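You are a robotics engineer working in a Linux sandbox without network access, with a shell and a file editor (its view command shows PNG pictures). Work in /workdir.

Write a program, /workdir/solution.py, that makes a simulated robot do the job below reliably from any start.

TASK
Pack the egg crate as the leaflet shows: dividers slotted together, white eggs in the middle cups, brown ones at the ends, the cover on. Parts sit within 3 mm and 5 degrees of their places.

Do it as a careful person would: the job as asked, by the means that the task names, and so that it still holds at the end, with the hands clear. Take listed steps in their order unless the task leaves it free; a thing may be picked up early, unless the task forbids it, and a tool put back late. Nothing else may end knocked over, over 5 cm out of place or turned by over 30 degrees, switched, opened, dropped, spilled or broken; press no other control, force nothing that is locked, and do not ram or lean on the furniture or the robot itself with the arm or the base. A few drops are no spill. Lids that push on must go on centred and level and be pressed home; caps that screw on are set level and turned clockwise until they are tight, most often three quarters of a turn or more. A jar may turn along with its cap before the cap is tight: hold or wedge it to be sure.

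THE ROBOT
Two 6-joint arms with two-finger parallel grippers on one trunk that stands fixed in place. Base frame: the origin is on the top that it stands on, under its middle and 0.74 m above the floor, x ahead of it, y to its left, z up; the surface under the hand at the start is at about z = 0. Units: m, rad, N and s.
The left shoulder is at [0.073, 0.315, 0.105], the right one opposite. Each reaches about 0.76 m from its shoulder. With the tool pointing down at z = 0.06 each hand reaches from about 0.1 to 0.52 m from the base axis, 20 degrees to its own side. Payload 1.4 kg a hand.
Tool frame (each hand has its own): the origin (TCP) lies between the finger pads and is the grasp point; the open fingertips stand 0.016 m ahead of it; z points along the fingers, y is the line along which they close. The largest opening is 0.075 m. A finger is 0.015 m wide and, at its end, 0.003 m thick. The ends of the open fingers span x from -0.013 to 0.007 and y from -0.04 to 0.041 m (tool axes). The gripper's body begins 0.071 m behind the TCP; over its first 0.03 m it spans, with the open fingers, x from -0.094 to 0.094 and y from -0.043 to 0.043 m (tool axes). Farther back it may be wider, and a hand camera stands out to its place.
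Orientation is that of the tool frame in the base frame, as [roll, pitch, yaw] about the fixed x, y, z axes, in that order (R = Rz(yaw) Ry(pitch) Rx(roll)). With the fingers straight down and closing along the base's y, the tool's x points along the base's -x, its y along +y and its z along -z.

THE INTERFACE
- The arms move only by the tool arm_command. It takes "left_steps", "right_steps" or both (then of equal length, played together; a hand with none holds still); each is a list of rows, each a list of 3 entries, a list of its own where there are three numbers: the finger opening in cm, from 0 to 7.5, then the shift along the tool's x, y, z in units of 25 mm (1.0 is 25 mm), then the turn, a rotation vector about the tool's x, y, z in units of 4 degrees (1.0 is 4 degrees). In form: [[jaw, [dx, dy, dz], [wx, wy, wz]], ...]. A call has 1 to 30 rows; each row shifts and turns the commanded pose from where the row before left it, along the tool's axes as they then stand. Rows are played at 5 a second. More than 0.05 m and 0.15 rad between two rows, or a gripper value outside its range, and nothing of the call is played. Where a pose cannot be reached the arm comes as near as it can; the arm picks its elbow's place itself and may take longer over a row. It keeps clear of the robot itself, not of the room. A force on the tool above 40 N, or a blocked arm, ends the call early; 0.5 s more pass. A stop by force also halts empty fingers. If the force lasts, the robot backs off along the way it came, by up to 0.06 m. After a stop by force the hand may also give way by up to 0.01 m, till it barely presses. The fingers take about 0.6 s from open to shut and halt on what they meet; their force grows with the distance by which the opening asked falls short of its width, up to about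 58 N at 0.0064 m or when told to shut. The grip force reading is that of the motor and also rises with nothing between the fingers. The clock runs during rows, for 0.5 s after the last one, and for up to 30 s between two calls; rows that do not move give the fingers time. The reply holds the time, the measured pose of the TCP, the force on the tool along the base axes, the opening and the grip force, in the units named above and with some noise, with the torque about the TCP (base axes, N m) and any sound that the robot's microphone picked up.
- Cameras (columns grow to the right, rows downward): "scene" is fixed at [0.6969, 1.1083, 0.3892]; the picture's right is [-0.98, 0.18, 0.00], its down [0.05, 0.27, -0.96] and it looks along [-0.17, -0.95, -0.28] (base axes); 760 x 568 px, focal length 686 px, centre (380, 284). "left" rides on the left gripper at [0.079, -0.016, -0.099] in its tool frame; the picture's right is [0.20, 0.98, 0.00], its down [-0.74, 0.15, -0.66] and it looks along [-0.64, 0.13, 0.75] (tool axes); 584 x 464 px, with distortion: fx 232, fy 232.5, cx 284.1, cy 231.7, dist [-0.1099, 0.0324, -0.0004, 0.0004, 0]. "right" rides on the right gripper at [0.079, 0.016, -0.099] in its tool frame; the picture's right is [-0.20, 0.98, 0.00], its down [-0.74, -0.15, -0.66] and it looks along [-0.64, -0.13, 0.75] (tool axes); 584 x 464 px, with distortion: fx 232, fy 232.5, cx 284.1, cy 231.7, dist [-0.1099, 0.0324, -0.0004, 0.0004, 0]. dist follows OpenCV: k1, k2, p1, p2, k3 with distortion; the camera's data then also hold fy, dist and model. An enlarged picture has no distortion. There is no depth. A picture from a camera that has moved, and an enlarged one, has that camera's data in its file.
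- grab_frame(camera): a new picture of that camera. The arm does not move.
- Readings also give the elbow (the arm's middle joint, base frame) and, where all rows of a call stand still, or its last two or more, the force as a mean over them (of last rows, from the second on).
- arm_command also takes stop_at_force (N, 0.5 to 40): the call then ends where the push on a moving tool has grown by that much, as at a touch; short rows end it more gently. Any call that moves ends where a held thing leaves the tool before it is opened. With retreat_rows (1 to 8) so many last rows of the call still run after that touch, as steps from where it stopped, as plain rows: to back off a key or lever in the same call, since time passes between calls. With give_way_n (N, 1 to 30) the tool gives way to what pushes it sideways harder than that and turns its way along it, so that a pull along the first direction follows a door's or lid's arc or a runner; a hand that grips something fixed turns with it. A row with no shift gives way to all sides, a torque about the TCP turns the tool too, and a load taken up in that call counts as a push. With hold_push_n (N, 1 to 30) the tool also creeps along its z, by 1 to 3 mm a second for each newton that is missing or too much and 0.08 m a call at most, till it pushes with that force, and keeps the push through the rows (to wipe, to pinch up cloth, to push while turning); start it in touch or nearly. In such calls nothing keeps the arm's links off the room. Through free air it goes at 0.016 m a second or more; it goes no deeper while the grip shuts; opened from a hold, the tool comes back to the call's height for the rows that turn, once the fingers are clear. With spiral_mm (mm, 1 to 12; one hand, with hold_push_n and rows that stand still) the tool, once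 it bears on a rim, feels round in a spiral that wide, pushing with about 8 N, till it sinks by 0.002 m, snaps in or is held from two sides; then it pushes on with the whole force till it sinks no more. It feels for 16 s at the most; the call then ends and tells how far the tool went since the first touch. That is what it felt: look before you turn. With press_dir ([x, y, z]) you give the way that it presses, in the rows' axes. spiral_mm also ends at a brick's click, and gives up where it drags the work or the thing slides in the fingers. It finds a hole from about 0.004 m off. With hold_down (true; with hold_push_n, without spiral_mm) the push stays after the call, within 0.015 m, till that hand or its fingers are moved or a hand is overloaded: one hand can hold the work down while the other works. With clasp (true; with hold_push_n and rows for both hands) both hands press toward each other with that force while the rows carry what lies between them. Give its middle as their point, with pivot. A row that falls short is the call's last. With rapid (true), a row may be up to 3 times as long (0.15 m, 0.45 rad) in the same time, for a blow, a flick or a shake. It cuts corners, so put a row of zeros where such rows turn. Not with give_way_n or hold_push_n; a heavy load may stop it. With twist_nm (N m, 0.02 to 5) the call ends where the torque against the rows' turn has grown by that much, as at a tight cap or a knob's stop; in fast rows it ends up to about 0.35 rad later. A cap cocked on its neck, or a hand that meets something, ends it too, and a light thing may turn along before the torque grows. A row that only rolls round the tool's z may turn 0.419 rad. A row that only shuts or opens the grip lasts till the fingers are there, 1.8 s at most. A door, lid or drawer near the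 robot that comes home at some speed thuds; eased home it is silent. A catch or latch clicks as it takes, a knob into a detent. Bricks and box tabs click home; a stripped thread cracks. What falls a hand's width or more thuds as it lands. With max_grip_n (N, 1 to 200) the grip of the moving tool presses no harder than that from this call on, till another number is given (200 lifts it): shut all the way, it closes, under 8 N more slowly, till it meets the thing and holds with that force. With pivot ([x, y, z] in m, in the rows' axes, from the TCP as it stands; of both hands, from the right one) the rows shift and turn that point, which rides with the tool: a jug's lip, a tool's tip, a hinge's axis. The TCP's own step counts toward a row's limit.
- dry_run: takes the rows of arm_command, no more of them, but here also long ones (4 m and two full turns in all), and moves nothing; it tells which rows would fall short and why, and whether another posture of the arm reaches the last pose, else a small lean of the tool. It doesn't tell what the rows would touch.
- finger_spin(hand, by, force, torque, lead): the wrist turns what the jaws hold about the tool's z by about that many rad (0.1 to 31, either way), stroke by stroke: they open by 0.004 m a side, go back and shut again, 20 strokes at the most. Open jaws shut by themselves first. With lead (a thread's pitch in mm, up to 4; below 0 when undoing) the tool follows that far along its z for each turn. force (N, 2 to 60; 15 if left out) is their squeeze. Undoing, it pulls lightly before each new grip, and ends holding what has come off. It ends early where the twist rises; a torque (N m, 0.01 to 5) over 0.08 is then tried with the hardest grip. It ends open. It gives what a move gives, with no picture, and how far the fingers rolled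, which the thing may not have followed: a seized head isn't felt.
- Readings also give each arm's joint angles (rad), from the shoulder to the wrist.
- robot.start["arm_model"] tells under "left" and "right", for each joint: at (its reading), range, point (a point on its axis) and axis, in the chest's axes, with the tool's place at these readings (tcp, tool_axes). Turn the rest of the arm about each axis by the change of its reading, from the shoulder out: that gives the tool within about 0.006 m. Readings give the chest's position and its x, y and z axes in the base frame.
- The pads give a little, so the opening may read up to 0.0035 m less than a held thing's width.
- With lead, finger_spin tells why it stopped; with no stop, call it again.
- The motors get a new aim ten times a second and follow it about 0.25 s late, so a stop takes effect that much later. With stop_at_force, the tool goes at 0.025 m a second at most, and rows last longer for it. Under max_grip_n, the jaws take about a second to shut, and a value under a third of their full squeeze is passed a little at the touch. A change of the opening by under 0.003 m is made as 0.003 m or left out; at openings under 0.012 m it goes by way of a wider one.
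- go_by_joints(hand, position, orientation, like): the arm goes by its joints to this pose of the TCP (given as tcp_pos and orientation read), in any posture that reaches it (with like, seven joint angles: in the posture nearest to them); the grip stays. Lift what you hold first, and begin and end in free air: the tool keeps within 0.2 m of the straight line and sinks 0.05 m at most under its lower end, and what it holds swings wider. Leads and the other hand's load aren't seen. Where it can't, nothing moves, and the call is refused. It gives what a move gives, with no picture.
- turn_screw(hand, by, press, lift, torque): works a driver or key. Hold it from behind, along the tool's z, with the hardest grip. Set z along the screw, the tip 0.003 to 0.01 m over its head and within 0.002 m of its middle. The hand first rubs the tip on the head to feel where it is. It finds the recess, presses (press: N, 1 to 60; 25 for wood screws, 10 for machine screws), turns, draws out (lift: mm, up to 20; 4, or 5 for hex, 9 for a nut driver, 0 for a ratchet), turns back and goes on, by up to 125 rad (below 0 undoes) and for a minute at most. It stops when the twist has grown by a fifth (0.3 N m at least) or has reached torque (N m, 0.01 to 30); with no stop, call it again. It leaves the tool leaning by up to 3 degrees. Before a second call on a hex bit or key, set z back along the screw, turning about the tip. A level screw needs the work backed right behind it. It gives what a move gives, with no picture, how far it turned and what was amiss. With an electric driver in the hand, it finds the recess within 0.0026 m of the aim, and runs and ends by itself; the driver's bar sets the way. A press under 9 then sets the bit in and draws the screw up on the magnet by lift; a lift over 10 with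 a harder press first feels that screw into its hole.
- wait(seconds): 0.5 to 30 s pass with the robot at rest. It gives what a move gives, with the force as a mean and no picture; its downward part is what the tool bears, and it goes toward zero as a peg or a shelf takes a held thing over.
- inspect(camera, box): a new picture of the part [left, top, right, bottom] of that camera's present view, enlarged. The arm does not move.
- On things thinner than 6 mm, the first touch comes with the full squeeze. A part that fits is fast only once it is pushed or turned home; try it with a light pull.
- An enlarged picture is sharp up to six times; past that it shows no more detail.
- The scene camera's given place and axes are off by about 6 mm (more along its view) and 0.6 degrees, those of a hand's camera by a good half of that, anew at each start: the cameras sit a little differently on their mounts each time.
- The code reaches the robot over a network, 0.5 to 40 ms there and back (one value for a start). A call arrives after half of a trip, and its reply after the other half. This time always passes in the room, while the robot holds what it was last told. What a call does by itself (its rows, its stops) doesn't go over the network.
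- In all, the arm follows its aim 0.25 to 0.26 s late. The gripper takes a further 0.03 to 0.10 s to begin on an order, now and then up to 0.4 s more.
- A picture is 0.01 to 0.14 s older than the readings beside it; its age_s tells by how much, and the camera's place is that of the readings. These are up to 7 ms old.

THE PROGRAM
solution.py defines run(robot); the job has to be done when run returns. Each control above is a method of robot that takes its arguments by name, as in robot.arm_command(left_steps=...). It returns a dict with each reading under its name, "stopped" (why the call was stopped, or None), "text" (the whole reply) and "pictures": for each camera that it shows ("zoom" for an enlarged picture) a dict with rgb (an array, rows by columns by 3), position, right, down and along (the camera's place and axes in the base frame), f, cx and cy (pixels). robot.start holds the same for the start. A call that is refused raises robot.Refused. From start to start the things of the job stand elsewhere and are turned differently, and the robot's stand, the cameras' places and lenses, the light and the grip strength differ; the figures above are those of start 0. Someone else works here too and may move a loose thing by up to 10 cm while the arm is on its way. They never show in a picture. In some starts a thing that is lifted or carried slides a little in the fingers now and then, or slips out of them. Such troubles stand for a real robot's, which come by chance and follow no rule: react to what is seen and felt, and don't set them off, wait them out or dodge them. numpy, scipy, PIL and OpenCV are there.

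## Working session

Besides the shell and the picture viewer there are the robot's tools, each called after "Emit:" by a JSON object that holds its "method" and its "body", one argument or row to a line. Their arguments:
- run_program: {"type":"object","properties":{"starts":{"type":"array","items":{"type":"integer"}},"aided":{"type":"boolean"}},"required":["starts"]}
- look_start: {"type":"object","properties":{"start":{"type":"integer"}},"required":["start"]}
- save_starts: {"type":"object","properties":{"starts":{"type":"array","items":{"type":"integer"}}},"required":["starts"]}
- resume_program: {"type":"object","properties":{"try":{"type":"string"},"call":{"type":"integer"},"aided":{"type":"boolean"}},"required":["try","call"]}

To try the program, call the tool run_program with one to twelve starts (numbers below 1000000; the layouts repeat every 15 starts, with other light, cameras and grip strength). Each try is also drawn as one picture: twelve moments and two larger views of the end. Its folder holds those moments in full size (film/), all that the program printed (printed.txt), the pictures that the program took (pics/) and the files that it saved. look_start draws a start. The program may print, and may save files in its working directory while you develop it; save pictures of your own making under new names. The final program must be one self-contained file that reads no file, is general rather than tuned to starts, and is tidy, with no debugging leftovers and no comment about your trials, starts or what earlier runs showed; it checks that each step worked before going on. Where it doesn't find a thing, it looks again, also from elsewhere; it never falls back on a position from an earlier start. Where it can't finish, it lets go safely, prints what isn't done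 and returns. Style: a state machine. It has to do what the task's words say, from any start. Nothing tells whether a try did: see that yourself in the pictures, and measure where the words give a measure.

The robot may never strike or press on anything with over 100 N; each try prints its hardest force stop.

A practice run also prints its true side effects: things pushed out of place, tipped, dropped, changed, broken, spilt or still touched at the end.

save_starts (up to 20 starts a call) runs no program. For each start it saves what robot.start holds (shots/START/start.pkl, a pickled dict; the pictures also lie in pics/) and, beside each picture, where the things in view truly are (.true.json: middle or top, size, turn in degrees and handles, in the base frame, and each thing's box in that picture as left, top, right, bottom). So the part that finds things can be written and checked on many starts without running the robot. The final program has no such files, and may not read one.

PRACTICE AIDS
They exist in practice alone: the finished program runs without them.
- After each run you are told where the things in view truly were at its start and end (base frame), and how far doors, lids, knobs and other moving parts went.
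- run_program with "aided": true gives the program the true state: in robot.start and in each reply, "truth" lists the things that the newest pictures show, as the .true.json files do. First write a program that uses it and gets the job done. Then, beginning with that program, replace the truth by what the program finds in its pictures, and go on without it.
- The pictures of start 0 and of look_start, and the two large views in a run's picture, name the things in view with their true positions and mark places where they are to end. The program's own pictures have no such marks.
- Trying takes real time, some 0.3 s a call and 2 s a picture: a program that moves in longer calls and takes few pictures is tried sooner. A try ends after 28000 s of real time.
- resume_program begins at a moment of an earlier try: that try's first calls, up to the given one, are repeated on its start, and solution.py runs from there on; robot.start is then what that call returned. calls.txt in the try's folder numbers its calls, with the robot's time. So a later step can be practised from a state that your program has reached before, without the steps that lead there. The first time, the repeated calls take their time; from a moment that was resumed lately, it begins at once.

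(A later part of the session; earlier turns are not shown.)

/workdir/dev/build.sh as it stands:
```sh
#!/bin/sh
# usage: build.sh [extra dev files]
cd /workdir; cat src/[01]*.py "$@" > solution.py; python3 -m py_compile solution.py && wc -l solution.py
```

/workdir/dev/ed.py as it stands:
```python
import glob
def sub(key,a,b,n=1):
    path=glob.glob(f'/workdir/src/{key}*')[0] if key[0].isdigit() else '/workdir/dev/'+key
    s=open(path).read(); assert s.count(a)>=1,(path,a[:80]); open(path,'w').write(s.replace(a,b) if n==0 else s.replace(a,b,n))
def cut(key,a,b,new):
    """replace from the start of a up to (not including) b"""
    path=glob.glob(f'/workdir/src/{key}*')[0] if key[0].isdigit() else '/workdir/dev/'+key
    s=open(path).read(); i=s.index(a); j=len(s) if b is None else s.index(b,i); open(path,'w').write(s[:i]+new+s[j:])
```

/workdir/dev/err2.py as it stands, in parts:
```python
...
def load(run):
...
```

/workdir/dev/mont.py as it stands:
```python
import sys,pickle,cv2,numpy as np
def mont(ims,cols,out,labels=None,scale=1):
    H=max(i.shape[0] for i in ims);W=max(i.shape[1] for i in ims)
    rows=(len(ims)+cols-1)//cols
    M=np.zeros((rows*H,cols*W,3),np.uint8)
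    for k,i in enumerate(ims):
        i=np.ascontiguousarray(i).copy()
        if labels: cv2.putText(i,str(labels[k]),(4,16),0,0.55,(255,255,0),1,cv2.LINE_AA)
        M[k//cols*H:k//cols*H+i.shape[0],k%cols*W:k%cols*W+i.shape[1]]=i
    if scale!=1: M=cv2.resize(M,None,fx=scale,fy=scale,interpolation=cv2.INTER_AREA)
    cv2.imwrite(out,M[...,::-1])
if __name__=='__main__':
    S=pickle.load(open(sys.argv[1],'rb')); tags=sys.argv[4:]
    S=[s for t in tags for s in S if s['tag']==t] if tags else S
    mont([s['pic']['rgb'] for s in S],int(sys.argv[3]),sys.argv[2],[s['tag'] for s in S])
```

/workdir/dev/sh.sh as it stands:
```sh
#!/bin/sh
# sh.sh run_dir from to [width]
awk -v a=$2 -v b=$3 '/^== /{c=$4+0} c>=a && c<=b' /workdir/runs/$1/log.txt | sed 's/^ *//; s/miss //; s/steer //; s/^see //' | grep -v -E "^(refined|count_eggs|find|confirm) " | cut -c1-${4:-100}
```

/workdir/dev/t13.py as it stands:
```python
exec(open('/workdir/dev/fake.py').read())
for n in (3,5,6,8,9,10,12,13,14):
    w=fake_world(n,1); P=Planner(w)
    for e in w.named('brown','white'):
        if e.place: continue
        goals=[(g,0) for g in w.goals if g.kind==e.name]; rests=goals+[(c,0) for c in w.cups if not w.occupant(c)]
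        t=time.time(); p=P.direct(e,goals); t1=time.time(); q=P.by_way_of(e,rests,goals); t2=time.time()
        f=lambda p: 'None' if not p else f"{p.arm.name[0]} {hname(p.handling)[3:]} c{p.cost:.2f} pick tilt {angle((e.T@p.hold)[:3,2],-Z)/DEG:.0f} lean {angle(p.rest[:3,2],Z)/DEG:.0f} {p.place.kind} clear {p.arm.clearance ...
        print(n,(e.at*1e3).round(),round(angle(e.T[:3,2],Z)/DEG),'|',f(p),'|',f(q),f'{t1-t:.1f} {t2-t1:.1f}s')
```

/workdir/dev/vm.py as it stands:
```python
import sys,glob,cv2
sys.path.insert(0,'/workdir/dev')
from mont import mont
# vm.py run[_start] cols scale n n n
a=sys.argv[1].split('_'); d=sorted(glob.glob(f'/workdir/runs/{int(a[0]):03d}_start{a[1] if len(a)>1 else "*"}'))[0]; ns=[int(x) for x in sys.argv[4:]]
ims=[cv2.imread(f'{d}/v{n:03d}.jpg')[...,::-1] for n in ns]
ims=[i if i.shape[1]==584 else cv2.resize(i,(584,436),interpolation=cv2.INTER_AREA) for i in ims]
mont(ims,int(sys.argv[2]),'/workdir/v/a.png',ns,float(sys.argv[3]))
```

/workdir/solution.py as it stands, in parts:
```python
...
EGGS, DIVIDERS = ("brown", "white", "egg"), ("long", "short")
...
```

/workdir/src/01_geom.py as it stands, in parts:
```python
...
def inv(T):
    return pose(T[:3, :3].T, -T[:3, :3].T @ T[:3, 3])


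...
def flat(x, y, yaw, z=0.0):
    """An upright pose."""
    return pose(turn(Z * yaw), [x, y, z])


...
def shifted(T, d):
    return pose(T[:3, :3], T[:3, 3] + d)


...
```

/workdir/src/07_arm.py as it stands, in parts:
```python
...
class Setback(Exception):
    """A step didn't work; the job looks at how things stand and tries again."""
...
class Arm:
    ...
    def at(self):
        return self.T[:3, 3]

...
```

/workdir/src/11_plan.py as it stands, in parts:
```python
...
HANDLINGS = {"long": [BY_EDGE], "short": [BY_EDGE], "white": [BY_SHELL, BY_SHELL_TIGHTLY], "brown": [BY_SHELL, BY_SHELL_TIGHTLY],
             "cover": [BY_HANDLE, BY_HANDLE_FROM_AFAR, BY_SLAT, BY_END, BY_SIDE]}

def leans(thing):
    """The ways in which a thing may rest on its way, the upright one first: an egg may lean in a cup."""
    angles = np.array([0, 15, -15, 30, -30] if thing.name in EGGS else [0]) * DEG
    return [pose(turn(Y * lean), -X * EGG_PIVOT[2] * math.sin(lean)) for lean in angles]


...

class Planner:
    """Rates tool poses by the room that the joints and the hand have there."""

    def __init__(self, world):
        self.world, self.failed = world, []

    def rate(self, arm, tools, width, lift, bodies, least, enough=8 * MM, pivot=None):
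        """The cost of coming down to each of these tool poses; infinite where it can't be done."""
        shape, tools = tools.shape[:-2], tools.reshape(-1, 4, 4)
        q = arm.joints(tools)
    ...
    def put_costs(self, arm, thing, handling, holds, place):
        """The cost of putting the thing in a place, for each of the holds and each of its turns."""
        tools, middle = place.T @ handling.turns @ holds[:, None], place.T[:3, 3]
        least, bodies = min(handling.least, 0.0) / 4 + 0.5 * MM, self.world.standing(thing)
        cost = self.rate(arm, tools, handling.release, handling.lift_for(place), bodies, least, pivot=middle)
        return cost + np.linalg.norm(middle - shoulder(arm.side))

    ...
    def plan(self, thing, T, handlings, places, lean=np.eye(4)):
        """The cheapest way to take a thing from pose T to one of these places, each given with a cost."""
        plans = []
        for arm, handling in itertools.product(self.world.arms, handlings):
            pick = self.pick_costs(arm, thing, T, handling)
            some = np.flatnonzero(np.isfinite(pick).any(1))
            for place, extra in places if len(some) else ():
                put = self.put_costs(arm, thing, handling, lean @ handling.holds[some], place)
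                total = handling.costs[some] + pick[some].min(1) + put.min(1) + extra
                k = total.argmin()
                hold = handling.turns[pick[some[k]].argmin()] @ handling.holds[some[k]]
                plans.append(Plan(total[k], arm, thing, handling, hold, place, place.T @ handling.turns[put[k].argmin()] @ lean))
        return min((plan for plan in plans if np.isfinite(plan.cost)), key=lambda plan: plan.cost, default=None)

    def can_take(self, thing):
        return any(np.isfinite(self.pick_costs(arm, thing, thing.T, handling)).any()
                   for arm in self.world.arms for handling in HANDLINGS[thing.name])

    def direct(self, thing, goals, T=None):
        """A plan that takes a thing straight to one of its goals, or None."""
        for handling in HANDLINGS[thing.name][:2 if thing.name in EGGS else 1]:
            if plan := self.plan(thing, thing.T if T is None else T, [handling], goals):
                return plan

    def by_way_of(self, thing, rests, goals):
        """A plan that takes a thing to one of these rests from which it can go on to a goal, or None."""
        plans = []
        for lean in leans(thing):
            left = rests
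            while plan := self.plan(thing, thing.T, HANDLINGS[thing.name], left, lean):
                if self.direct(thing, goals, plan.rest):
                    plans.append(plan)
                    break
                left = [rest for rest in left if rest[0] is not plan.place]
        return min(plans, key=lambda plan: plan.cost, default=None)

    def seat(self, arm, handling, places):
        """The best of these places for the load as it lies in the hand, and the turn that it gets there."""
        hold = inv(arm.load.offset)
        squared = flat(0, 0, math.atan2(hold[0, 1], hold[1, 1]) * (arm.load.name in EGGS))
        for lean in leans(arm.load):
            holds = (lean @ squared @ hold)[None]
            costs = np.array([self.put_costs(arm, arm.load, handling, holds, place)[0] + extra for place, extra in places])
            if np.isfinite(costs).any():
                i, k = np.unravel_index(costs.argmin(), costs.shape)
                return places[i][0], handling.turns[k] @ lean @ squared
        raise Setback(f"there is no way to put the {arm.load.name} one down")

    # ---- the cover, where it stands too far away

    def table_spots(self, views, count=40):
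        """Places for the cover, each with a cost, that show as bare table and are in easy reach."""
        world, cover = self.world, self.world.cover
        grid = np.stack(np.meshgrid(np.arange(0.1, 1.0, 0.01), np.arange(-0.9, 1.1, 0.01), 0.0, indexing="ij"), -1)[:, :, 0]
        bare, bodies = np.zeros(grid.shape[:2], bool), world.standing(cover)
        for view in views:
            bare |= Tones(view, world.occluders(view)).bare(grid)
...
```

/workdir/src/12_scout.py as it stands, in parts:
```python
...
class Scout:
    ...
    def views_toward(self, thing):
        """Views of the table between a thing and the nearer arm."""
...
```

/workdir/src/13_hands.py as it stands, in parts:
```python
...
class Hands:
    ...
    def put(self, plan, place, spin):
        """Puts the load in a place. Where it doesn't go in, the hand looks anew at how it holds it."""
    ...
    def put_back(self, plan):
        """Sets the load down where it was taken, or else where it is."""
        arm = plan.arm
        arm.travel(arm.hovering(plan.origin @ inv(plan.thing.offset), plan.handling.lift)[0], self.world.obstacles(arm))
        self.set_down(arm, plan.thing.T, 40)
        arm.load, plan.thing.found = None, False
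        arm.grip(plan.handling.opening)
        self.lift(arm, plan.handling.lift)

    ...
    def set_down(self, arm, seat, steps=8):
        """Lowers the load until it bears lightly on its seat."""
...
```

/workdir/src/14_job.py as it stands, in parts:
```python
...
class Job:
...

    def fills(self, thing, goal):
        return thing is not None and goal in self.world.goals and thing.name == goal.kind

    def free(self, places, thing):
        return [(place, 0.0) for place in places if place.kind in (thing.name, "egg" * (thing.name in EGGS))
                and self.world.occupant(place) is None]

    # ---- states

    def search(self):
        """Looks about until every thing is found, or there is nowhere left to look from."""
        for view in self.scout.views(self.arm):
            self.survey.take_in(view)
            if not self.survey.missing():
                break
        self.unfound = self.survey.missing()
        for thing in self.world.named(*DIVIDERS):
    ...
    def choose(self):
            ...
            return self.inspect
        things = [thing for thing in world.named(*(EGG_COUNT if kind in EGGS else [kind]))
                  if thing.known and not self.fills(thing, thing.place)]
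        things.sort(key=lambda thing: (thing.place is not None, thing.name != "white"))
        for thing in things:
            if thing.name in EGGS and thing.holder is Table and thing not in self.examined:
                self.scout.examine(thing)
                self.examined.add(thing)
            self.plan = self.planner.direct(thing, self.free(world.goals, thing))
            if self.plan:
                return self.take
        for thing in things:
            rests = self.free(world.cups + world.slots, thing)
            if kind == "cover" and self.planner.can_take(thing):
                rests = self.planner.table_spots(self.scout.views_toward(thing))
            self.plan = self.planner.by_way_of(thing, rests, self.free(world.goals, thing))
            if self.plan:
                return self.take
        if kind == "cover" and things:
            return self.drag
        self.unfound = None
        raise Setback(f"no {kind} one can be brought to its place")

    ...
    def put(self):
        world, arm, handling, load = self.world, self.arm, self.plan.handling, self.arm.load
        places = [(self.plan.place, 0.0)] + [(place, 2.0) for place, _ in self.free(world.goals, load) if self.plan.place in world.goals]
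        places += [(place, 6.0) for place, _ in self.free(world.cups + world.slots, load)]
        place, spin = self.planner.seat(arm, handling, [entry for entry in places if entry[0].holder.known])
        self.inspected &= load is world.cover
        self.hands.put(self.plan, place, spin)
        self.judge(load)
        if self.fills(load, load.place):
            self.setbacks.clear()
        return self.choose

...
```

```bash
cd /workdir; cat > /tmp/e.py <<'EOF'
exec(open('/workdir/dev/ed.py').read())
sub('11','[0, 15, -15, 30, -30]','[0, 15, -15, 30, -30, 45, -45]')
cut('11','    def by_way_of(','    # ---- the cover, where','''    def by_way_of(self, thing, rests, goals):
        """A plan that takes a thing to one of these rests from which it can go on to a goal, or None.
        Its cost is that of both moves."""
        plans = []
        for lean in leans(thing):
            left = rests
            while plan := self.plan(thing, thing.T, HANDLINGS[thing.name], left, lean):
                if onward := self.direct(thing, goals, plan.rest):
                    plan.cost += onward.cost + 0.5
                    plans.append(plan)
                    break
                left = [rest for rest in left if rest[0] is not plan.place]
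        return cheapest(plans)

    def seat(self, arm, handling, places):
        """The best of these places for the load as it lies in the hand and the turn that it gets there, or None."""
        hold, options = inv(arm.load.offset), []
        squared = flat(0, 0, math.atan2(hold[0, 1], hold[1, 1]) * (arm.load.name in EGGS))
        for n, lean in enumerate(leans(arm.load)):
            for place, extra in places:
                costs = self.put_costs(arm, arm.load, handling, (lean @ squared @ hold)[None], place)[0]
                options.append((costs.min() + extra + (n and 1.5 + n / 10), place, handling.turns[costs.argmin()] @ lean @ squared))
            cost, place, spin = min(options, key=lambda option: option[0])
            if cost < EASY:
                break
        return (place, spin) if np.isfinite(cost) else None

''')
sub('11','''        return min((plan for plan in plans if np.isfinite(plan.cost)), key=lambda plan: plan.cost, default=None)
''','''        return cheapest(plans)
''')
sub('11','''class Planner:
''','''def cheapest(plans):
    return min((plan for plan in plans if plan and np.isfinite(plan.cost)), key=lambda plan: plan.cost, default=None)


class Planner:
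''')
sub('11','''

def leans(thing):''','''# Under this cost no other way is looked for.
EASY = 2.2


def leans(thing):''')
cut('14','''            self.plan = self.planner.direct(thing, self.free(world.goals, thing))
''','''        if kind == "cover" and things:''','''            self.plan = self.plan_for(thing)
            if self.plan:
                return self.take
''')
sub('14','''    # ---- states
''','''    def plan_for(self, thing):
        """A plan that takes a thing to its goal, or to a rest from which it gets there more easily."""
        world, planner, goals = self.world, self.planner, self.free(self.world.goals, thing)
        plan = planner.direct(thing, goals)
        if plan and (plan.cost < EASY or thing.name not in EGGS):
            return plan
        rests = self.free(world.cups + world.slots, thing) + goals * (thing.name in EGGS)
        if thing is world.cover and planner.can_take(thing):
            rests = planner.table_spots(self.scout.views_toward(thing))
        return cheapest([plan, planner.by_way_of(thing, rests, goals)])

    # ---- states
''')
sub('14','''        place, spin = self.planner.seat(arm, handling, [entry for entry in places if entry[0].holder.known])
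        self.inspected &= load is world.cover
        self.hands.put(self.plan, place, spin)
''','''        seat = self.planner.seat(arm, handling, [entry for entry in places if entry[0].holder.known])
        if seat is None:
            self.planner.failed.append(self.plan.origin @ self.plan.hold)
            self.hands.put_back(self.plan)
            raise Setback(f"there is no way to put the {load.name} one in")
        self.inspected &= load is world.cover
        self.hands.put(self.plan, *seat)
''')
sub('13','self.set_down(arm, plan.thing.T, 40)','self.set_down(arm, shifted(plan.thing.T, Z * (plan.origin[2, 3] - plan.thing.at[2])), 40)')
EOF
python3 /tmp/e.py; python3 dev/t13.py; sh dev/sh.sh 022_start6 344 380 130 | head -60
```

```text
3 [  30. -159.   21.] 84 | r SHELL_TIGHTLY c7.67 pick tilt 43 lean 0 brown clear -2.4 | r SHELL c3.91 pick tilt 15 lean 45 egg clear 4.7 0.1 3.1s
5 [116. -74.  28.] 0 | l SHELL c0.91 pick tilt 10 lean 0 brown clear 13.9 | r SHELL c1.65 pick tilt 0 lean 0 egg clear 15.4 0.3 8.4s
5 [194. 213.  28.] 0 | l SHELL c0.84 pick tilt 0 lean 0 brown clear 16.3 | l SHELL c1.60 pick tilt 0 lean 0 egg clear 16.3 0.3 8.1s
6 [264. 327.  28.] 0 | l SHELL c0.98 pick tilt 10 lean 0 brown clear 13.3 | l SHELL c1.74 pick tilt 0 lean 0 egg clear 23.5 0.2 5.9s
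8 [ 499. -245.   22.] 101 | r SHELL_TIGHTLY c5.80 pick tilt 43 lean 0 brown clear -2.1 | r SHELL_TIGHTLY c5.20 pick tilt 26 lean 45 egg clear -0.4 0.1 2.7s
8 [ 251. -388.   21.] 84 | r SHELL c2.03 pick tilt 34 lean 0 brown clear 12.7 | r SHELL c2.55 pick tilt 14 lean 45 egg clear 12.7 0.1 3.6s
9 [332. 161.  23.] 113 | None | l SHELL_TIGHTLY c5.06 pick tilt 27 lean 45 egg clear 0.3 0.1 2.0s
10 [ 195. -168.   21.] 84 | None | r SHELL c2.93 pick tilt 4 lean 45 egg clear 12.0 0.2 3.2s
12 [ 116. -125.   28.] 0 | l SHELL c0.89 pick tilt 10 lean 0 brown clear 21.2 | r SHELL c1.70 pick tilt 0 lean 0 egg clear 12.4 0.2 6.5s
13 [ 253. -202.   28.] 0 | r SHELL c1.37 pick tilt 20 lean 0 brown clear 19.4 | r SHELL c1.52 pick tilt 10 lean 0 egg clear 16.1 0.2 6.3s
14 [  -1. -133.   21.] 76 | None | l SHELL c2.85 pick tilt 4 lean 30 egg clear 13.3 0.1 3.2s
14 [243. 188.  21.] 84 | l SHELL_TIGHTLY c4.30 pick tilt 34 lean 0 brown clear -1.1 | l SHELL c2.33 pick tilt 14 lean 45 egg clear 10.3 0.2 4.0s
== choose call 346 cpu 69
v88 left crate: s0.88 n214 (-0.9 -0.9 -0.1 | -0.49 -0.10 -0.12)
v88 left rack: s0.00 n0 (0.0 0.0 0.0 | 0.00 0.00 0.00)
v89 left crate: s0.88 n151 (-1.2 0.2 2.8 | -0.32 -0.23 -0.16)
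v89 left rack: s0.00 n0 (0.0 0.0 0.0 | 0.00 0.00 0.00)
PLAN left cover at [719.8  327.98   0.13] BY_END cost 3.82 tilt 35 -> spot [340. 390.   0.]
== take call 351 cpu 71
v90 left left: s0.55 n102 (0.1 -0.1 -0.2 | -0.04 0.04 -0.01)
v90 left cover: s0.12 n53 (-3.7 -1.6 -5.6 | -0.40 0.23 0.31)
v90 left cover wide: s0.19 n78 (34.8 17.2 8.0 | -1.23 -0.76 5.92)
Setback: the cover one isn't where it was.
== recover call 354 cpu 73
== choose call 355 cpu 73
== search call 355 cpu 73
v92 left left: s0.77 n141 (0.0 -0.0 -0.1 | -0.07 0.08 -0.02)
v92 left rack: s0.93 n42 (5.1 0.5 3.5 | 0.22 -0.40 -0.06)
v92 left board: s0.00 n0 (0.0 0.0 -0.1 | 0.01 -0.00 0.00)
v92 left crate: s0.00 n0 (0.0 0.0 -0.1 | 0.02 -0.01 0.00)
v92 left leaflet: s0.00 n0 (0.1 0.0 -0.1 | 0.01 -0.01 0.00)
missing [] leaf 18/-0.6 cove 13/0.3 crat 19/-0.5 long 324/8.7 shor 369/-81.4 shor 312/-81.5 w171 b212 b192 b221 w199 b272
== choose call 357 cpu 74
v94 left crate: s0.86 n233 (-2.2 -2.0 -0.6 | 0.00 0.36 -0.42)
v94 left rack: s0.00 n0 (0.0 0.0 0.0 | 0.00 0.00 0.00)
v95 left crate: s0.89 n153 (-0.7 1.0 2.6 | -0.31 -0.41 -0.09)
v95 left rack: s0.97 n29 (-0.0 -0.7 -1.5 | -0.18 0.10 -0.00)
PLAN left cover at [721.93 328.9    0.08] BY_END cost 4.17 tilt 40 -> spot [340. 390.   0.]
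== take call 362 cpu 77
v96 left left: s0.62 n114 (0.0 -0.1 -0.2 | -0.09 0.04 0.03)
v96 left cover: s0.12 n55 (-3.7 -2.5 -4.1 | -1.72 0.47 0.89)
v96 left cover wide: s0.28 n152 (41.2 23.9 2.9 | -1.62 -1.28 6.93)
Setback: the cover one isn't where it was.
== recover call 365 cpu 78
== choose call 366 cpu 78
== search call 366 cpu 78
v98 left left: s0.80 n148 (0.0 -0.1 -0.1 | -0.09 0.04 -0.04)
v98 left rack: s0.72 n18 (2.1 1.0 0.7 | 0.12 -0.25 -0.05)
v98 left board: s0.00 n0 (0.0 0.0 -0.2 | 0.01 -0.01 0.00)
v98 left crate: s0.00 n0 (0.0 0.0 -0.1 | 0.01 -0.01 0.00)
v98 left leaflet: s0.00 n0 (0.1 0.0 -0.1 | 0.01 -0.01 0.01)
missing [] leaf 18/-0.6 cove 11/0.1 crat 18/-0.5 long 323/8.7 shor 369/-81.4 shor 311/-81.5 w171 b212 b192 b221 w199 b272
== choose call 368 cpu 79
v100 left crate: s0.80 n216 (-2.1 -2.1 -0.4 | 0.03 0.32 -0.33)
v100 left rack: s0.00 n0 (0.0 0.0 0.0 | 0.00 0.00 0.00)
v101 left crate: s0.83 n143 (-0.8 1.8 2.2 | -0.20 -0.21 0.05)
v101 left rack: s0.96 n26 (-0.1 -0.5 -1.6 | -0.20 0.13 0.02)
PLAN left cover at [724.39 329.41   0.04] BY_END cost 4.43 tilt 50 -> spot [340. 360.   0.]
== take call 373 cpu 82
v102 left left: s0.66 n122 (-0.0 -0.1 -0.1 | -0.13 0.04 -0.04)
v102 left cover: s0.70 n193 (-3.1 -0.4 -2.7 | 0.21 -0.14 -0.22)
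v103 left cover: s0.74 n143 (-2.0 -0.3 0.5 | -0.10 0.62 0.48)
grip (0, 200) -> 5.7 51.4
v104 left cover: s0.80 n73 (-0.6 -0.4 -0.8 | 0.03 0.42 -0.19)
cover TRUE d[-13.14   0.51   0.54] tilt 4 (est 4.3)
```

```bash
cd /workdir; python3 dev/vm.py 22_6 2 1 90 91 96 102
```

```text
(no output)
```

View /workdir/v/a.png

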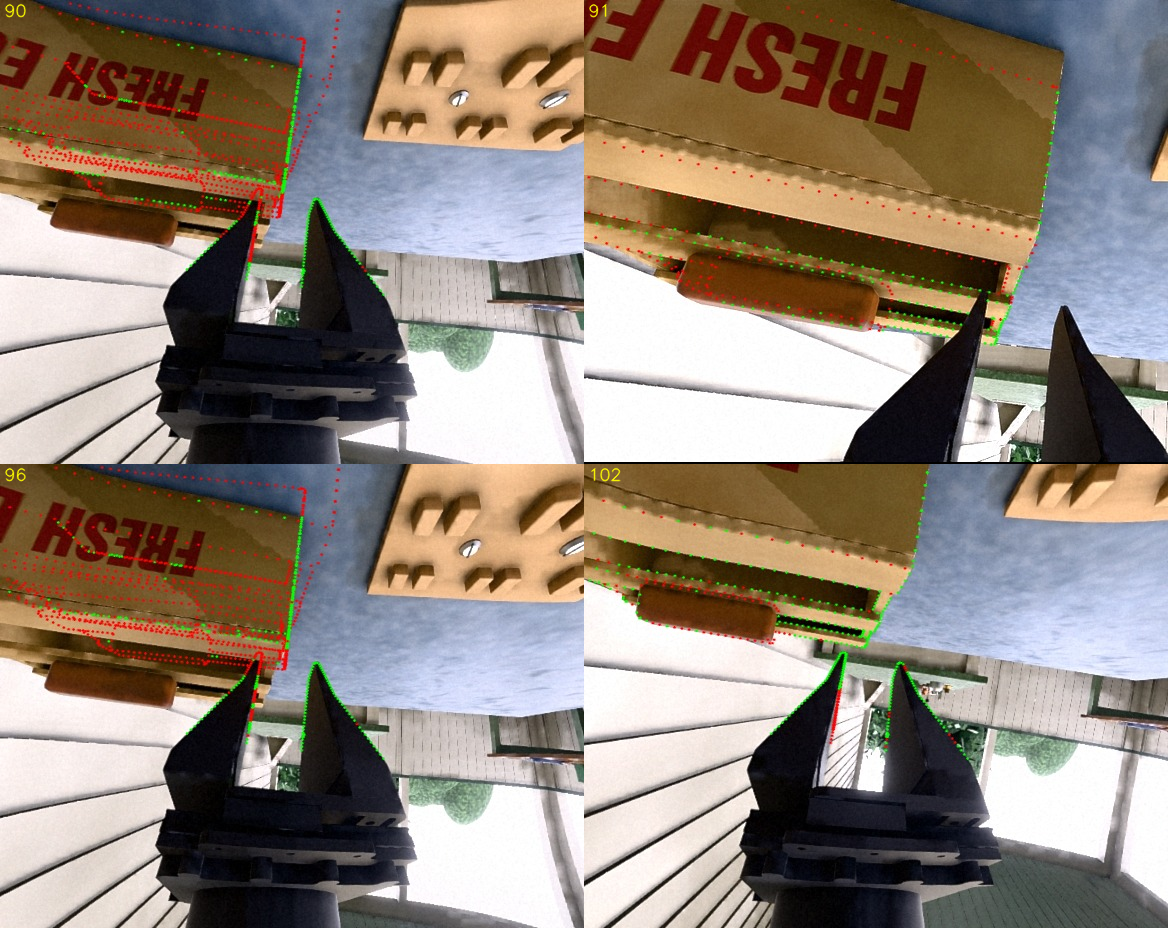

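```bash
cd /workdir; sh dev/build.sh dev/hooks.py dev/job.py
```

```text
2412 solution.py
```

Emit:
{"method": "run_program", "body": {
  "starts": [1,2,3,4,5,7],
  "aided": true
}}

```text
start 1: the program ran to its end; ended at 476 s after 312 calls; force stops 0; side effects: none; picture: runs/031_start1/film.png
truly, at the start (base frame, m): egg crate middle [0.403, 0.153, 0.014], turned -126.0 degrees; long divider middle [0.583, 0.435, 0.019], turned -135.0 degrees; short divider middle [0.52, 0.499, 0.019], turned -135.0 degrees; short divider middle [0.552, 0.467, 0.019], turned -135.0 degrees; brown hen egg middle [0.211, 0.015, 0.038], turned -135.0 degrees; white hen egg middle [0.267, 0.07, 0.038], turned -135.0 degrees; brown hen egg middle [0.156, -0.04, 0.038], turned -135.0 degrees; brown hen egg middle [0.211, 0.125, 0.038], turned -135.0 degrees; white hen egg middle [0.101, 0.015, 0.038], turned -135.0 degrees; brown hen egg middle [0.156, 0.07, 0.038], turned -135.0 degrees; crate cover middle [0.758, 0.305, 0.047], turned 93.0 degrees; leaflet middle [0.516, -0.074, 0.133], turned -126.0 degrees
truly, at the end (base frame, m): egg crate middle [0.403, 0.153, 0.014], turned -126.0 degrees; long divider middle [0.403, 0.153, 0.024], turned -126.0 degrees; short divider middle [0.42, 0.177, 0.024], turned 144.0 degrees; short divider middle [0.385, 0.129, 0.024], turned 144.0 degrees; brown hen egg middle [0.414, 0.219, 0.041], turned -67.0 degrees; white hen egg middle [0.379, 0.171, 0.041], turned -81.0 degrees; brown hen egg middle [0.463, 0.184, 0.041], turned -51.0 degrees; brown hen egg middle [0.343, 0.123, 0.041], turned -81.0 degrees; white hen egg middle [0.427, 0.135, 0.041], turned 39.0 degrees; brown hen egg middle [0.391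, 0.087, 0.041], turned -50.0 degrees; crate cover middle [0.403, 0.153, 0.058], turned 54.0 degrees; leaflet middle [0.516, -0.074, 0.133], turned -126.0 degrees
setbacks 0 reseats 0 open [] calls 312 cpu 64

start 2: the program ran to its end; ended at 407 s after 293 calls; force stops 0; side effects: none; picture: runs/031_start2/film.png
truly, at the start (base frame, m): egg crate middle [0.405, 0.184, 0.014], turned -94.0 degrees; long divider middle [0.583, 0.364, 0.019], turned -135.0 degrees; short divider middle [0.52, 0.428, 0.019], turned -135.0 degrees; short divider middle [0.552, 0.396, 0.019], turned -135.0 degrees; brown hen egg middle [0.211, -0.056, 0.038], turned -135.0 degrees; white hen egg middle [0.267, -0.001, 0.038], turned -135.0 degrees; brown hen egg middle [0.156, -0.111, 0.038], turned -135.0 degrees; brown hen egg middle [0.211, 0.054, 0.038], turned -135.0 degrees; white hen egg middle [0.101, -0.056, 0.038], turned -135.0 degrees; brown hen egg middle [0.156, -0.001, 0.038], turned -135.0 degrees; crate cover middle [0.778, 0.288, 0.047], turned -179.0 degrees; leaflet middle [0.57, -0.136, 0.133], turned -134.0 degrees
truly, at the end (base frame, m): egg crate middle [0.404, 0.184, 0.014], turned -94.0 degrees; long divider middle [0.404, 0.184, 0.024], turned 86.0 degrees; short divider middle [0.402, 0.153, 0.024], turned 176.0 degrees; short divider middle [0.406, 0.214, 0.024], turned 176.0 degrees; brown hen egg middle [0.438, 0.242, 0.041], turned -124.0 degrees; white hen egg middle [0.374, 0.186, 0.041], turned -124.0 degrees; brown hen egg middle [0.43, 0.122, 0.041], turned -108.0 degrees; brown hen egg middle [0.378, 0.246, 0.041], turned -124.0 degrees; white hen egg middle [0.434, 0.182, 0.041], turned -108.0 degrees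; brown hen egg middle [0.37, 0.126, 0.041], turned -18.0 degrees; crate cover middle [0.404, 0.183, 0.058], turned 86.0 degrees
setbacks 0 reseats 0 open [] calls 293 cpu 55

start 3: the program ran to its end; ended at 580 s after 366 calls; force stops 0; side effects: none; picture: runs/031_start3/film.png
truly, at the start (base frame, m): egg crate middle [0.463, 0.164, 0.014], turned 70.0 degrees; long divider middle [0.583, 0.435, 0.019], turned -135.0 degrees; short divider middle [0.52, 0.499, 0.019], turned -135.0 degrees; short divider middle [0.552, 0.467, 0.019], turned -135.0 degrees; brown hen egg middle [0.211, 0.015, 0.038], turned -135.0 degrees; white hen egg middle [0.267, 0.07, 0.038], turned -135.0 degrees; brown hen egg middle [0.03, -0.159, 0.021], turned -45.0 degrees; brown hen egg middle [0.211, 0.125, 0.038], turned -135.0 degrees; white hen egg middle [0.101, 0.015, 0.038], turned -135.0 degrees; brown hen egg middle [0.156, 0.07, 0.038], turned -135.0 degrees; crate cover middle [0.803, 0.331, 0.047], turned 13.0 degrees; leaflet middle [0.544, -0.077, 0.133], turned -135.0 degrees
truly, at the end (base frame, m): egg crate middle [0.462, 0.164, 0.014], turned 70.0 degrees; long divider middle [0.462, 0.164, 0.024], turned -110.0 degrees; short divider middle [0.472, 0.192, 0.024], turned 160.0 degrees; short divider middle [0.452, 0.136, 0.024], turned 160.0 degrees; brown hen egg middle [0.511, 0.21, 0.041], turned -50.0 degrees; white hen egg middle [0.49, 0.154, 0.041], turned -155.0 degrees; brown hen egg middle [0.47, 0.098, 0.041], turned -53.0 degrees; brown hen egg middle [0.414, 0.118, 0.041], turned -65.0 degrees; white hen egg middle [0.434, 0.175, 0.041], turned -35.0 degrees; brown hen egg middle [0.455, 0.231, 0.041], turned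 -140.0 degrees; crate cover middle [0.462, 0.163, 0.058], turned -110.0 degrees
setbacks 1 reseats 0 open [] calls 366 cpu 81

start 4: the program ran to its end; ended at 463 s after 321 calls; force stops 0; side effects: none; picture: runs/031_start4/film.png
truly, at the start (base frame, m): egg crate middle [0.391, 0.246, 0.014], turned -112.0 degrees; long divider middle [0.583, 0.435, 0.019], turned -135.0 degrees; short divider middle [0.52, 0.499, 0.019], turned -135.0 degrees; short divider middle [0.552, 0.467, 0.019], turned -135.0 degrees; brown hen egg middle [0.211, 0.015, 0.038], turned -135.0 degrees; white hen egg middle [0.267, 0.07, 0.038], turned -135.0 degrees; brown hen egg middle [0.156, -0.04, 0.038], turned -135.0 degrees; brown hen egg middle [0.211, 0.125, 0.038], turned -135.0 degrees; white hen egg middle [0.101, 0.015, 0.038], turned -135.0 degrees; brown hen egg middle [0.156, 0.07, 0.038], turned -135.0 degrees; crate cover middle [0.747, 0.358, 0.047], turned -147.0 degrees; leaflet middle [0.499, -0.087, 0.133], turned -138.0 degrees
truly, at the end (base frame, m): egg crate middle [0.391, 0.246, 0.014], turned -112.0 degrees; long divider middle [0.39, 0.245, 0.024], turned -112.0 degrees; short divider middle [0.402, 0.274, 0.024], turned 158.0 degrees; short divider middle [0.38, 0.217, 0.024], turned 158.0 degrees; brown hen egg middle [0.385, 0.312, 0.041], turned -142.0 degrees; white hen egg middle [0.363, 0.257, 0.041], turned -67.0 degrees; brown hen egg middle [0.441, 0.29, 0.041], turned -37.0 degrees; brown hen egg middle [0.341, 0.201, 0.041], turned -67.0 degrees; white hen egg middle [0.418, 0.234, 0.041], turned 35.0 degrees; brown hen egg middle [0.396, 0.179, 0.041], turned -36.0 degrees; crate cover middle [0.39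, 0.244, 0.058], turned -112.0 degrees; leaflet middle [0.499, -0.087, 0.133], turned -138.0 degrees
setbacks 0 reseats 0 open [] calls 321 cpu 67

start 5: the program ran to its end; ended at 720 s after 425 calls; force stops 0; side effects: none; picture: runs/031_start5/film.png
truly, at the start (base frame, m): egg crate middle [0.408, 0.227, 0.014], turned -135.0 degrees; long divider middle [0.583, 0.435, 0.019], turned -135.0 degrees; short divider middle [0.52, 0.499, 0.019], turned -135.0 degrees; short divider middle [0.552, 0.467, 0.019], turned -135.0 degrees; brown hen egg middle [0.211, 0.015, 0.038], turned -135.0 degrees; white hen egg middle [0.267, 0.07, 0.038], turned -135.0 degrees; brown hen egg middle [0.116, -0.074, 0.028], turned -152.0 degrees; brown hen egg middle [0.194, 0.213, 0.028], turned 50.0 degrees; white hen egg middle [0.101, 0.015, 0.038], turned -135.0 degrees; brown hen egg middle [0.156, 0.07, 0.038], turned -135.0 degrees; crate cover middle [0.735, 0.178, 0.047], turned 30.0 degrees; leaflet middle [0.471, -0.129, 0.133], turned -132.0 degrees
truly, at the end (base frame, m): egg crate middle [0.401, 0.232, 0.014], turned -139.0 degrees; long divider middle [0.401, 0.232, 0.024], turned -139.0 degrees; short divider middle [0.423, 0.252, 0.024], turned 131.0 degrees; short divider middle [0.378, 0.212, 0.024], turned 131.0 degrees; brown hen egg middle [0.211, 0.015, 0.038], turned -135.0 degrees; white hen egg middle [0.267, 0.07, 0.038], turned -135.0 degrees; brown hen egg middle [0.336, 0.215, 0.041], turned -61.0 degrees; brown hen egg middle [0.427, 0.294, 0.041], turned -30.0 degrees; white hen egg middle [-0.097, 0.239, 0.021], turned 154.0 degrees; brown hen egg middle [0.156, 0.07, 0.038], turned -135.0 degrees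; crate cover middle [0.735, 0.178, 0.047], turned 30.0 degrees
setbacks 11 reseats 0 open ['brown', 'white', 'white', 'brown', 'cover'] calls 425 cpu 111

start 7: the program ran to its end; ended at 434 s after 292 calls; force stops 0; side effects: none; picture: runs/031_start7/film.png
truly, at the start (base frame, m): egg crate middle [0.435, 0.182, 0.014], turned 41.0 degrees; long divider middle [0.583, 0.364, 0.019], turned -135.0 degrees; short divider middle [0.52, 0.428, 0.019], turned -135.0 degrees; short divider middle [0.552, 0.396, 0.019], turned -135.0 degrees; brown hen egg middle [0.211, -0.056, 0.038], turned -135.0 degrees; white hen egg middle [0.267, -0.001, 0.038], turned -135.0 degrees; brown hen egg middle [0.156, -0.111, 0.038], turned -135.0 degrees; brown hen egg middle [0.211, 0.054, 0.038], turned -135.0 degrees; white hen egg middle [0.101, -0.056, 0.038], turned -135.0 degrees; brown hen egg middle [0.156, -0.001, 0.038], turned -135.0 degrees; crate cover middle [0.774, 0.342, 0.047], turned 122.0 degrees; leaflet middle [0.524, -0.142, 0.133], turned -131.0 degrees
truly, at the end (base frame, m): egg crate middle [0.435, 0.182, 0.014], turned 41.0 degrees; long divider middle [0.435, 0.182, 0.024], turned -139.0 degrees; short divider middle [0.457, 0.203, 0.024], turned 131.0 degrees; short divider middle [0.412, 0.163, 0.024], turned 131.0 degrees; brown hen egg middle [0.41, 0.12, 0.041], turned -94.0 degrees; white hen egg middle [0.455, 0.16, 0.041], turned -94.0 degrees; brown hen egg middle [0.37, 0.165, 0.041], turned -63.0 degrees; brown hen egg middle [0.5, 0.199, 0.041], turned -79.0 degrees; white hen egg middle [0.415, 0.205, 0.041], turned -63.0 degrees; brown hen egg middle [0.461, 0.244, 0.041], turned -79.0 degrees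; crate cover middle [0.435, 0.181, 0.058], turned 41.0 degrees; leaflet middle [0.524, -0.142, 0.133], turned -131.0 degrees
setbacks 0 reseats 0 open [] calls 292 cpu 60
```

```bash
cd /workdir; python3 dev/sum.py 31
```

```text
#### 031_start1
[[] leaf 5/0.3 cove 3/0.1 crat 3/-0.7 long 3/-0.3 b3 w4 b3 b3 w4 b4] L:long/25 <10 pecks> L:short/20 <12 pecks> L:short/15 <13 pecks> L:white/10 L:white/10 L:brown/10 L:brown/10 L:brown/10 L:brown/10 INSP l0/0.0 s0/0.3 s0/0.4 b2/2.4 w1/1.8 b1/0.6 b2/1.8 w1/0.7 b1/1.3 L:cover/50(END 755,303,-0->spot 340,390) L:cover/10(HANDLE 340,390,0->cover 400,153) 
  *311 The crate is packed.*
#### 031_start2
[[] leaf 2/0.3 cove 3/0.0 crat 1/0.1 long 2/0.1 b1 w1 b1 b1 w1 b1] L:long/25 <9 pecks> L:short/20 <13 pecks> L:short/15 <9 pecks> L:white/10 L:white/10 L:brown/10 L:brown/10 L:brown/10 L:brown/10 INSP l0/0.2 s0/0.3 s0/0.2 b1/1.7 w0/0.4 b2/2.2 b1/0.9 w0/0.6 b1/1.1 L:cover/70(HANDLE_FROM_AFAR 789,291,0->spot 400,510) L:cover/15(HANDLE 400,510,0->cover 415,183) 
  *292 The crate is packed.*
#### 031_start3
[[] leaf 5/0.0 cove 7/0.3 crat 6/-0.3 long 7/-0.1 b7 b7 w7 w7 b7 b9(tilt 83/84 h45)] L:long/25 <17 pecks> L:short/20 <12 pecks> L:short/15 <11 pecks> R:brown/34(SHELL 32,-158,21->brown 474,97) L:white/10 L:white/10 L:brown/10 L:brown/10 L:brown/20 INSP l0/0.2 s0/0.1 s0/0.3 b2/2.6 b1/1.0 w1/1.5 w0/0.7 b1/1.5 b1/2.5 L:cover/70(HANDLE_FROM_AFAR 807,330,-0->spot 340,570) 
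  *297 Setback: the grip on the cover one failed.* L:cover/70(HANDLE_FROM_AFAR 807,330,-0->spot 340,570) L:cover/10(HANDLE 340,570,-0->cover 465,163) 
  *365 The crate is packed.*
#### 031_start4
[[] leaf 13/0.1 cove 11/0.2 crat 11/-0.2 long 10/-0.3 b11 w12 b11 b11 w11 b11] L:long/25 <12 pecks> L:short/15 <12 pecks> L:short/15 <12 pecks> L:white/10 L:white/20 L:brown/10 L:brown/10 L:brown/10 L:brown/10 INSP l0/0.8 s0/0.1 s0/0.1 b3/3.1 w2/2.0 b1/1.5 b2/2.2 w1/1.3 b2/2.3 L:cover/65(HANDLE_FROM_AFAR 736,357,-0->spot 370,540) L:cover/10(HANDLE 371,541,0->cover 376,244) 
  *320 The crate is packed.*
#### 031_start5
[[] leaf 11/-0.8 cove 9/-0.2 crat 9/-0.8 long 8/-0.3 b10 w10 w10 b10 b11(tilt 1/0 h117) b9(tilt 1/0 h-110)] L:long/25 
  *70 Setback: the long one doesn't go in.* <15 pecks> 
  *107 Setback: things have moved.* 
  *110 Setback: the long one doesn't go in.* <20 pecks> 
  *151 Setback: the long one doesn't go in.* <20 pecks> 
  *194 Setback: the long one doesn't go in.* <17 pecks> <17 pecks> L:short/20 <9 pecks> L:short/15 <11 pecks> L:brown/10(SHELL 103,-75,29->brown 327,215) <5 pecks> L:brown/1(SHELL 183,211,29->brown 418,293) L:white/20 
  *400 Setback: the left arm stopped: stopped in row 9 (left hand): the held thing left the tool; the commanded pose * SEARCH@412 [[]] 
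  *418 Setback: the right arm finds no free way.* 
  *420 Setback: the right arm finds no free way.* 
  *421 Setback: the right arm finds no free way.* 
  *422 Setback: the right arm finds no free way.* 
  *423 Setback: the right arm finds no free way.* 
  *424 Not done: brown, white, white, brown, cover not in place.*
#### 031_start7
[[] leaf 3/-0.8 cove 2/-0.6 crat 2/-0.2 long 2/-0.2 w3 b3 b3 b3 b3 w3] L:long/25 <12 pecks> L:short/15 <9 pecks> L:short/15 <8 pecks> L:white/10 L:white/10 L:brown/10 L:brown/10 L:brown/10 L:brown/10 INSP l0/0.4 s0/0.1 s0/0.2 w1/0.7 b2/2.3 b2/1.4 b2/2.5 b1/1.3 w2/1.5 L:cover/50(END 775,346,0->spot 340,360) L:cover/10(HANDLE 340,360,0->cover 436,184) 
  *291 The crate is packed.*
```

```bash
cd /workdir; sh dev/sh.sh 031_start5 25 111 100 | awk 'NR<=95'
```

```text
== choose call 60 cpu 38
PLAN left long at [575.39 434.13   6.2 ] BY_EDGE cost 1.89 tilt 25 -> long [398.78 226.46  10.68]
== take call 60 cpu 38
v37 left left: s0.91 n147 (0.0 -0.1 0.0 | -0.01 -0.00 0.09)
v37 left rack: s0.70 n126 (-0.4 0.9 -0.7 | 0.12 0.67 0.30)
v37 left long: s0.58 n248 (-1.0 -0.6 1.2 | -0.12 0.64 0.32)
v37 left long wide: s0.57 n238 (2.8 6.3 -6.1 | 2.89 0.76 -0.27)
v38 left rack: s0.60 n83 (0.5 -1.3 -0.5 | 0.40 0.17 0.06)
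v38 left long: s0.63 n244 (-0.0 -0.6 0.4 | 0.45 0.53 -0.06)
grip (0, 200) -> 3.0 53.9
v39 left long: s0.63 n105 (0.0 0.7 -2.3 | 1.04 -1.05 -0.15)
long TRUE d[-7.92 -1.03  0.39] tilt 0 (est 0.9)
== put call 70 cpu 39
v40 left crate: s0.96 n519 (0.7 1.8 -0.0 | 0.37 -0.39 -0.15)
v40 left long: s0.56 n93 (0.6 1.2 -0.8 | 0.42 0.00 0.03)
v40 left long wide: s0.57 n105 (-2.0 0.4 -7.4 | -4.14 4.86 1.33)
HELD long est-true [ 0.1  -0.4   0.25] yaw 1.1 tilt 2/1.2
v41 left crate: s0.91 n519 (0.1 0.4 -0.1 | 0.02 0.08 0.03)
HELD long est-true [0.77 0.52 0.98] yaw 1.1 tilt 1/0.2
z 34.7 (-0.6 0.0 -12.0 | -0.06 -0.01 -0.03) drop 7.5 Fz -0.2
z 30.0 (-0.9 0.2 -9.6 | -0.05 0.03 -0.05) drop 5.4 Fz 1.3
z 28.2 (-0.7 0.3 -8.8 | -0.06 0.03 -0.05) drop 5.4 Fz 1.1
v42 left crate: s0.85 n488 (0.1 0.3 -0.2 | 0.07 -0.02 0.02)
z 27.3 (-1.2 0.1 -0.0 | -0.00 0.00 -0.00) drop 5.4 Fz 2.2
v43 left crate: s0.87 n499 (0.0 -0.6 -0.1 | 0.04 0.01 -0.06)
z 27.0 (-1.0 -0.1 -0.0 | -0.00 0.00 0.11) drop 5.2 Fz 1.1
v44 left crate: s0.88 n496 (-0.1 0.2 -0.0 | -0.01 -0.02 0.04)
z 27.4 (0.6 -0.6 -0.0 | -0.00 0.00 0.21) drop 5.6 Fz 1.8
v45 left crate: s0.87 n501 (0.2 1.0 0.0 | 0.01 -0.01 0.13)
z 27.3 (-0.8 0.6 -0.0 | -0.00 0.00 -0.22) drop 5.5 Fz 2.6
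v46 left crate: s0.88 n507 (-0.0 -0.2 0.0 | 0.01 0.01 -0.00)
z 27.2 (0.0 1.0 -0.0 | -0.00 0.00 0.14) drop 5.4 Fz 2.1
v47 left crate: s0.87 n490 (0.2 0.3 -0.2 | -0.04 -0.04 0.04)
z 27.2 (1.6 0.1 -0.0 | -0.00 0.00 0.27) drop 5.4 Fz 2.1
v48 left crate: s0.89 n509 (0.1 0.2 -0.1 | 0.05 0.03 0.10)
z 27.2 (-0.8 -0.4 -0.0 | -0.00 0.00 -0.04) drop 5.4 Fz 2.3
v49 left crate: s0.88 n501 (-0.1 -0.4 0.0 | 0.01 -0.01 -0.05)
z 27.0 (-0.7 -0.7 -0.0 | -0.00 0.00 -0.01) drop 5.2 Fz 1.3
v50 left crate: s0.86 n482 (-0.2 0.0 0.4 | 0.03 0.02 -0.02)
z 27.5 (2.2 0.7 -0.0 | -0.00 0.00 -0.14) drop 5.7 Fz 1.5
v51 left crate: s0.88 n500 (0.0 0.2 -0.0 | -0.04 0.00 0.02)
z 27.0 (-0.5 0.2 -0.0 | -0.00 0.00 0.42) drop 5.2 Fz 0.9
v52 left crate: s0.89 n507 (-0.2 0.4 -0.1 | 0.03 0.04 0.06)
z 26.3 (-1.0 -1.5 -0.0 | -0.00 0.00 -0.20) drop 5.5 Fz 1.2
v53 left crate: s0.86 n494 (0.0 -0.3 -0.1 | -0.02 0.02 0.03)
z 27.3 (-0.7 0.8 -0.0 | -0.00 0.00 0.15) drop 6.5 Fz 3.4
v54 left long: s0.58 n94 (0.8 1.1 0.7 | 2.10 -1.55 -0.40)
v54 left long wide: s0.59 n107 (-2.9 -1.5 -2.6 | -3.22 4.49 1.30)
Setback: the long one doesn't go in.
== recover call 106 cpu 44
== choose call 107 cpu 44
== put call 107 cpu 44
v55 left crate: s0.95 n499 (-0.0 0.5 -0.1 | 0.26 -0.19 -0.10)
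v55 left long: s0.58 n101 (-2.6 -1.6 -3.1 | -4.27 4.97 1.42)
v55 left long wide: s0.56 n99 (-2.7 -1.6 -2.8 | -4.19 5.04 1.50)
HELD long est-true [-0.66  0.4  -2.47] yaw 1.2 tilt 3/6.8
Setback: things have moved.
== recover call 109 cpu 45
== choose call 110 cpu 45
== put call 110 cpu 45
v56 left crate: s0.97 n505 (0.2 0.3 0.0 | 0.20 0.00 0.01)
v56 left long: s0.54 n97 (-0.6 -0.7 0.8 | -0.16 0.21 0.15)
v56 left long wide: s0.56 n100 (-0.9 -1.0 0.9 | -0.28 0.41 0.21)
HELD long est-true [-0.38  1.   -2.2 ] yaw 1.8 tilt 4/0.6
v57 left crate: s0.90 n514 (0.2 -0.1 -0.1 | 0.02 0.07 -0.07)
HELD long est-true [-0.3   0.41 -2.42] yaw 1.2 tilt 5/0.2
z 34.2 (0.2 -0.5 -11.8 | -0.06 0.05 -0.10) drop 7.5 Fz -0.1
z 31.6 (-0.1 -0.0 -10.5 | -0.02 0.07 -0.04) drop 6.8 Fz -0.2
z 29.6 (-0.0 -0.2 -9.5 | -0.03 0.15 -0.01) drop 7.5 Fz 1.3
z 27.0 (0.1 -0.1 -8.2 | -0.04 0.05 0.00) drop 7.5 Fz -0.9
z 24.6 (-0.4 0.2 -7.0 | -0.03 -0.02 -0.02) drop 7.5 Fz 0.0
z 21.9 (-0.2 -0.0 -5.6 | -0.09 -0.04 -0.02) drop 7.5 Fz 0.7
z 18.5 (0.1 0.1 -3.9 | 0.13 -0.07 0.04) drop 10.5 Fz -0.1
z 17.1 (-0.3 0.3 -3.2 | 0.07 0.12 0.04) drop 10.5 Fz 2.9
v58 left crate: s0.86 n477 (0.3 1.0 -0.2 | 0.06 0.09 0.15)
z 16.2 (-0.5 0.8 -0.0 | 0.00 0.00 0.13) drop 10.5 Fz 3.5
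v59 left crate: s0.89 n493 (0.0 0.7 -0.1 | 0.00 0.03 -0.05)
z 16.1 (-0.1 0.6 -0.0 | 0.00 0.00 0.06) drop 10.5 Fz 5.1
v60 left crate: s0.88 n489 (-0.4 0.5 -0.3 | -0.03 -0.01 -0.18)
z 16.1 (0.4 0.4 -0.0 | -0.00 0.00 -0.09) drop 10.5 Fz 5.4
v61 left crate: s0.88 n484 (-0.2 0.1 -0.0 | -0.01 -0.00 -0.20)
z 16.1 (-0.7 0.1 -0.0 | 0.00 0.00 -0.19) drop 10.6 Fz 4.9
v62 left crate: s0.90 n491 (-0.6 0.3 0.2 | -0.01 0.01 -0.20)
z 16.2 (0.3 0.4 -0.0 | -0.00 0.00 -0.25) drop 10.6 Fz 5.4
v63 left crate: s0.89 n488 (-0.3 -0.1 0.1 | -0.04 -0.05 -0.34)
z 16.2 (-0.4 0.4 -0.0 | -0.00 0.00 0.01) drop 10.6 Fz 6.3
v64 left crate: s0.90 n495 (-0.5 0.4 -0.2 | -0.05 -0.04 -0.42)
z 16.1 (-0.1 -0.9 -0.0 | -0.00 -0.00 -0.29) drop 10.5 Fz 5.7
v65 left crate: s0.89 n488 (-0.0 0.5 0.1 | -0.04 -0.03 -0.16)
z 16.2 (-0.6 -0.8 -0.0 | -0.00 0.00 -0.35) drop 10.6 Fz 3.9
v66 left crate: s0.89 n487 (-0.3 -0.8 -0.1 | -0.08 -0.04 -0.21)
z 16.1 (1.0 1.9 -0.0 | 0.00 0.00 -0.02) drop 10.6 Fz 4.1
v67 left crate: s0.91 n500 (0.2 0.7 0.0 | -0.03 -0.02 -0.07)
z 16.0 (-0.2 0.7 -0.0 | 0.00 -0.00 0.27) drop 10.5 Fz 4.4
v68 left crate: s0.88 n484 (-0.2 0.1 0.2 | 0.01 -0.03 -0.08)
```

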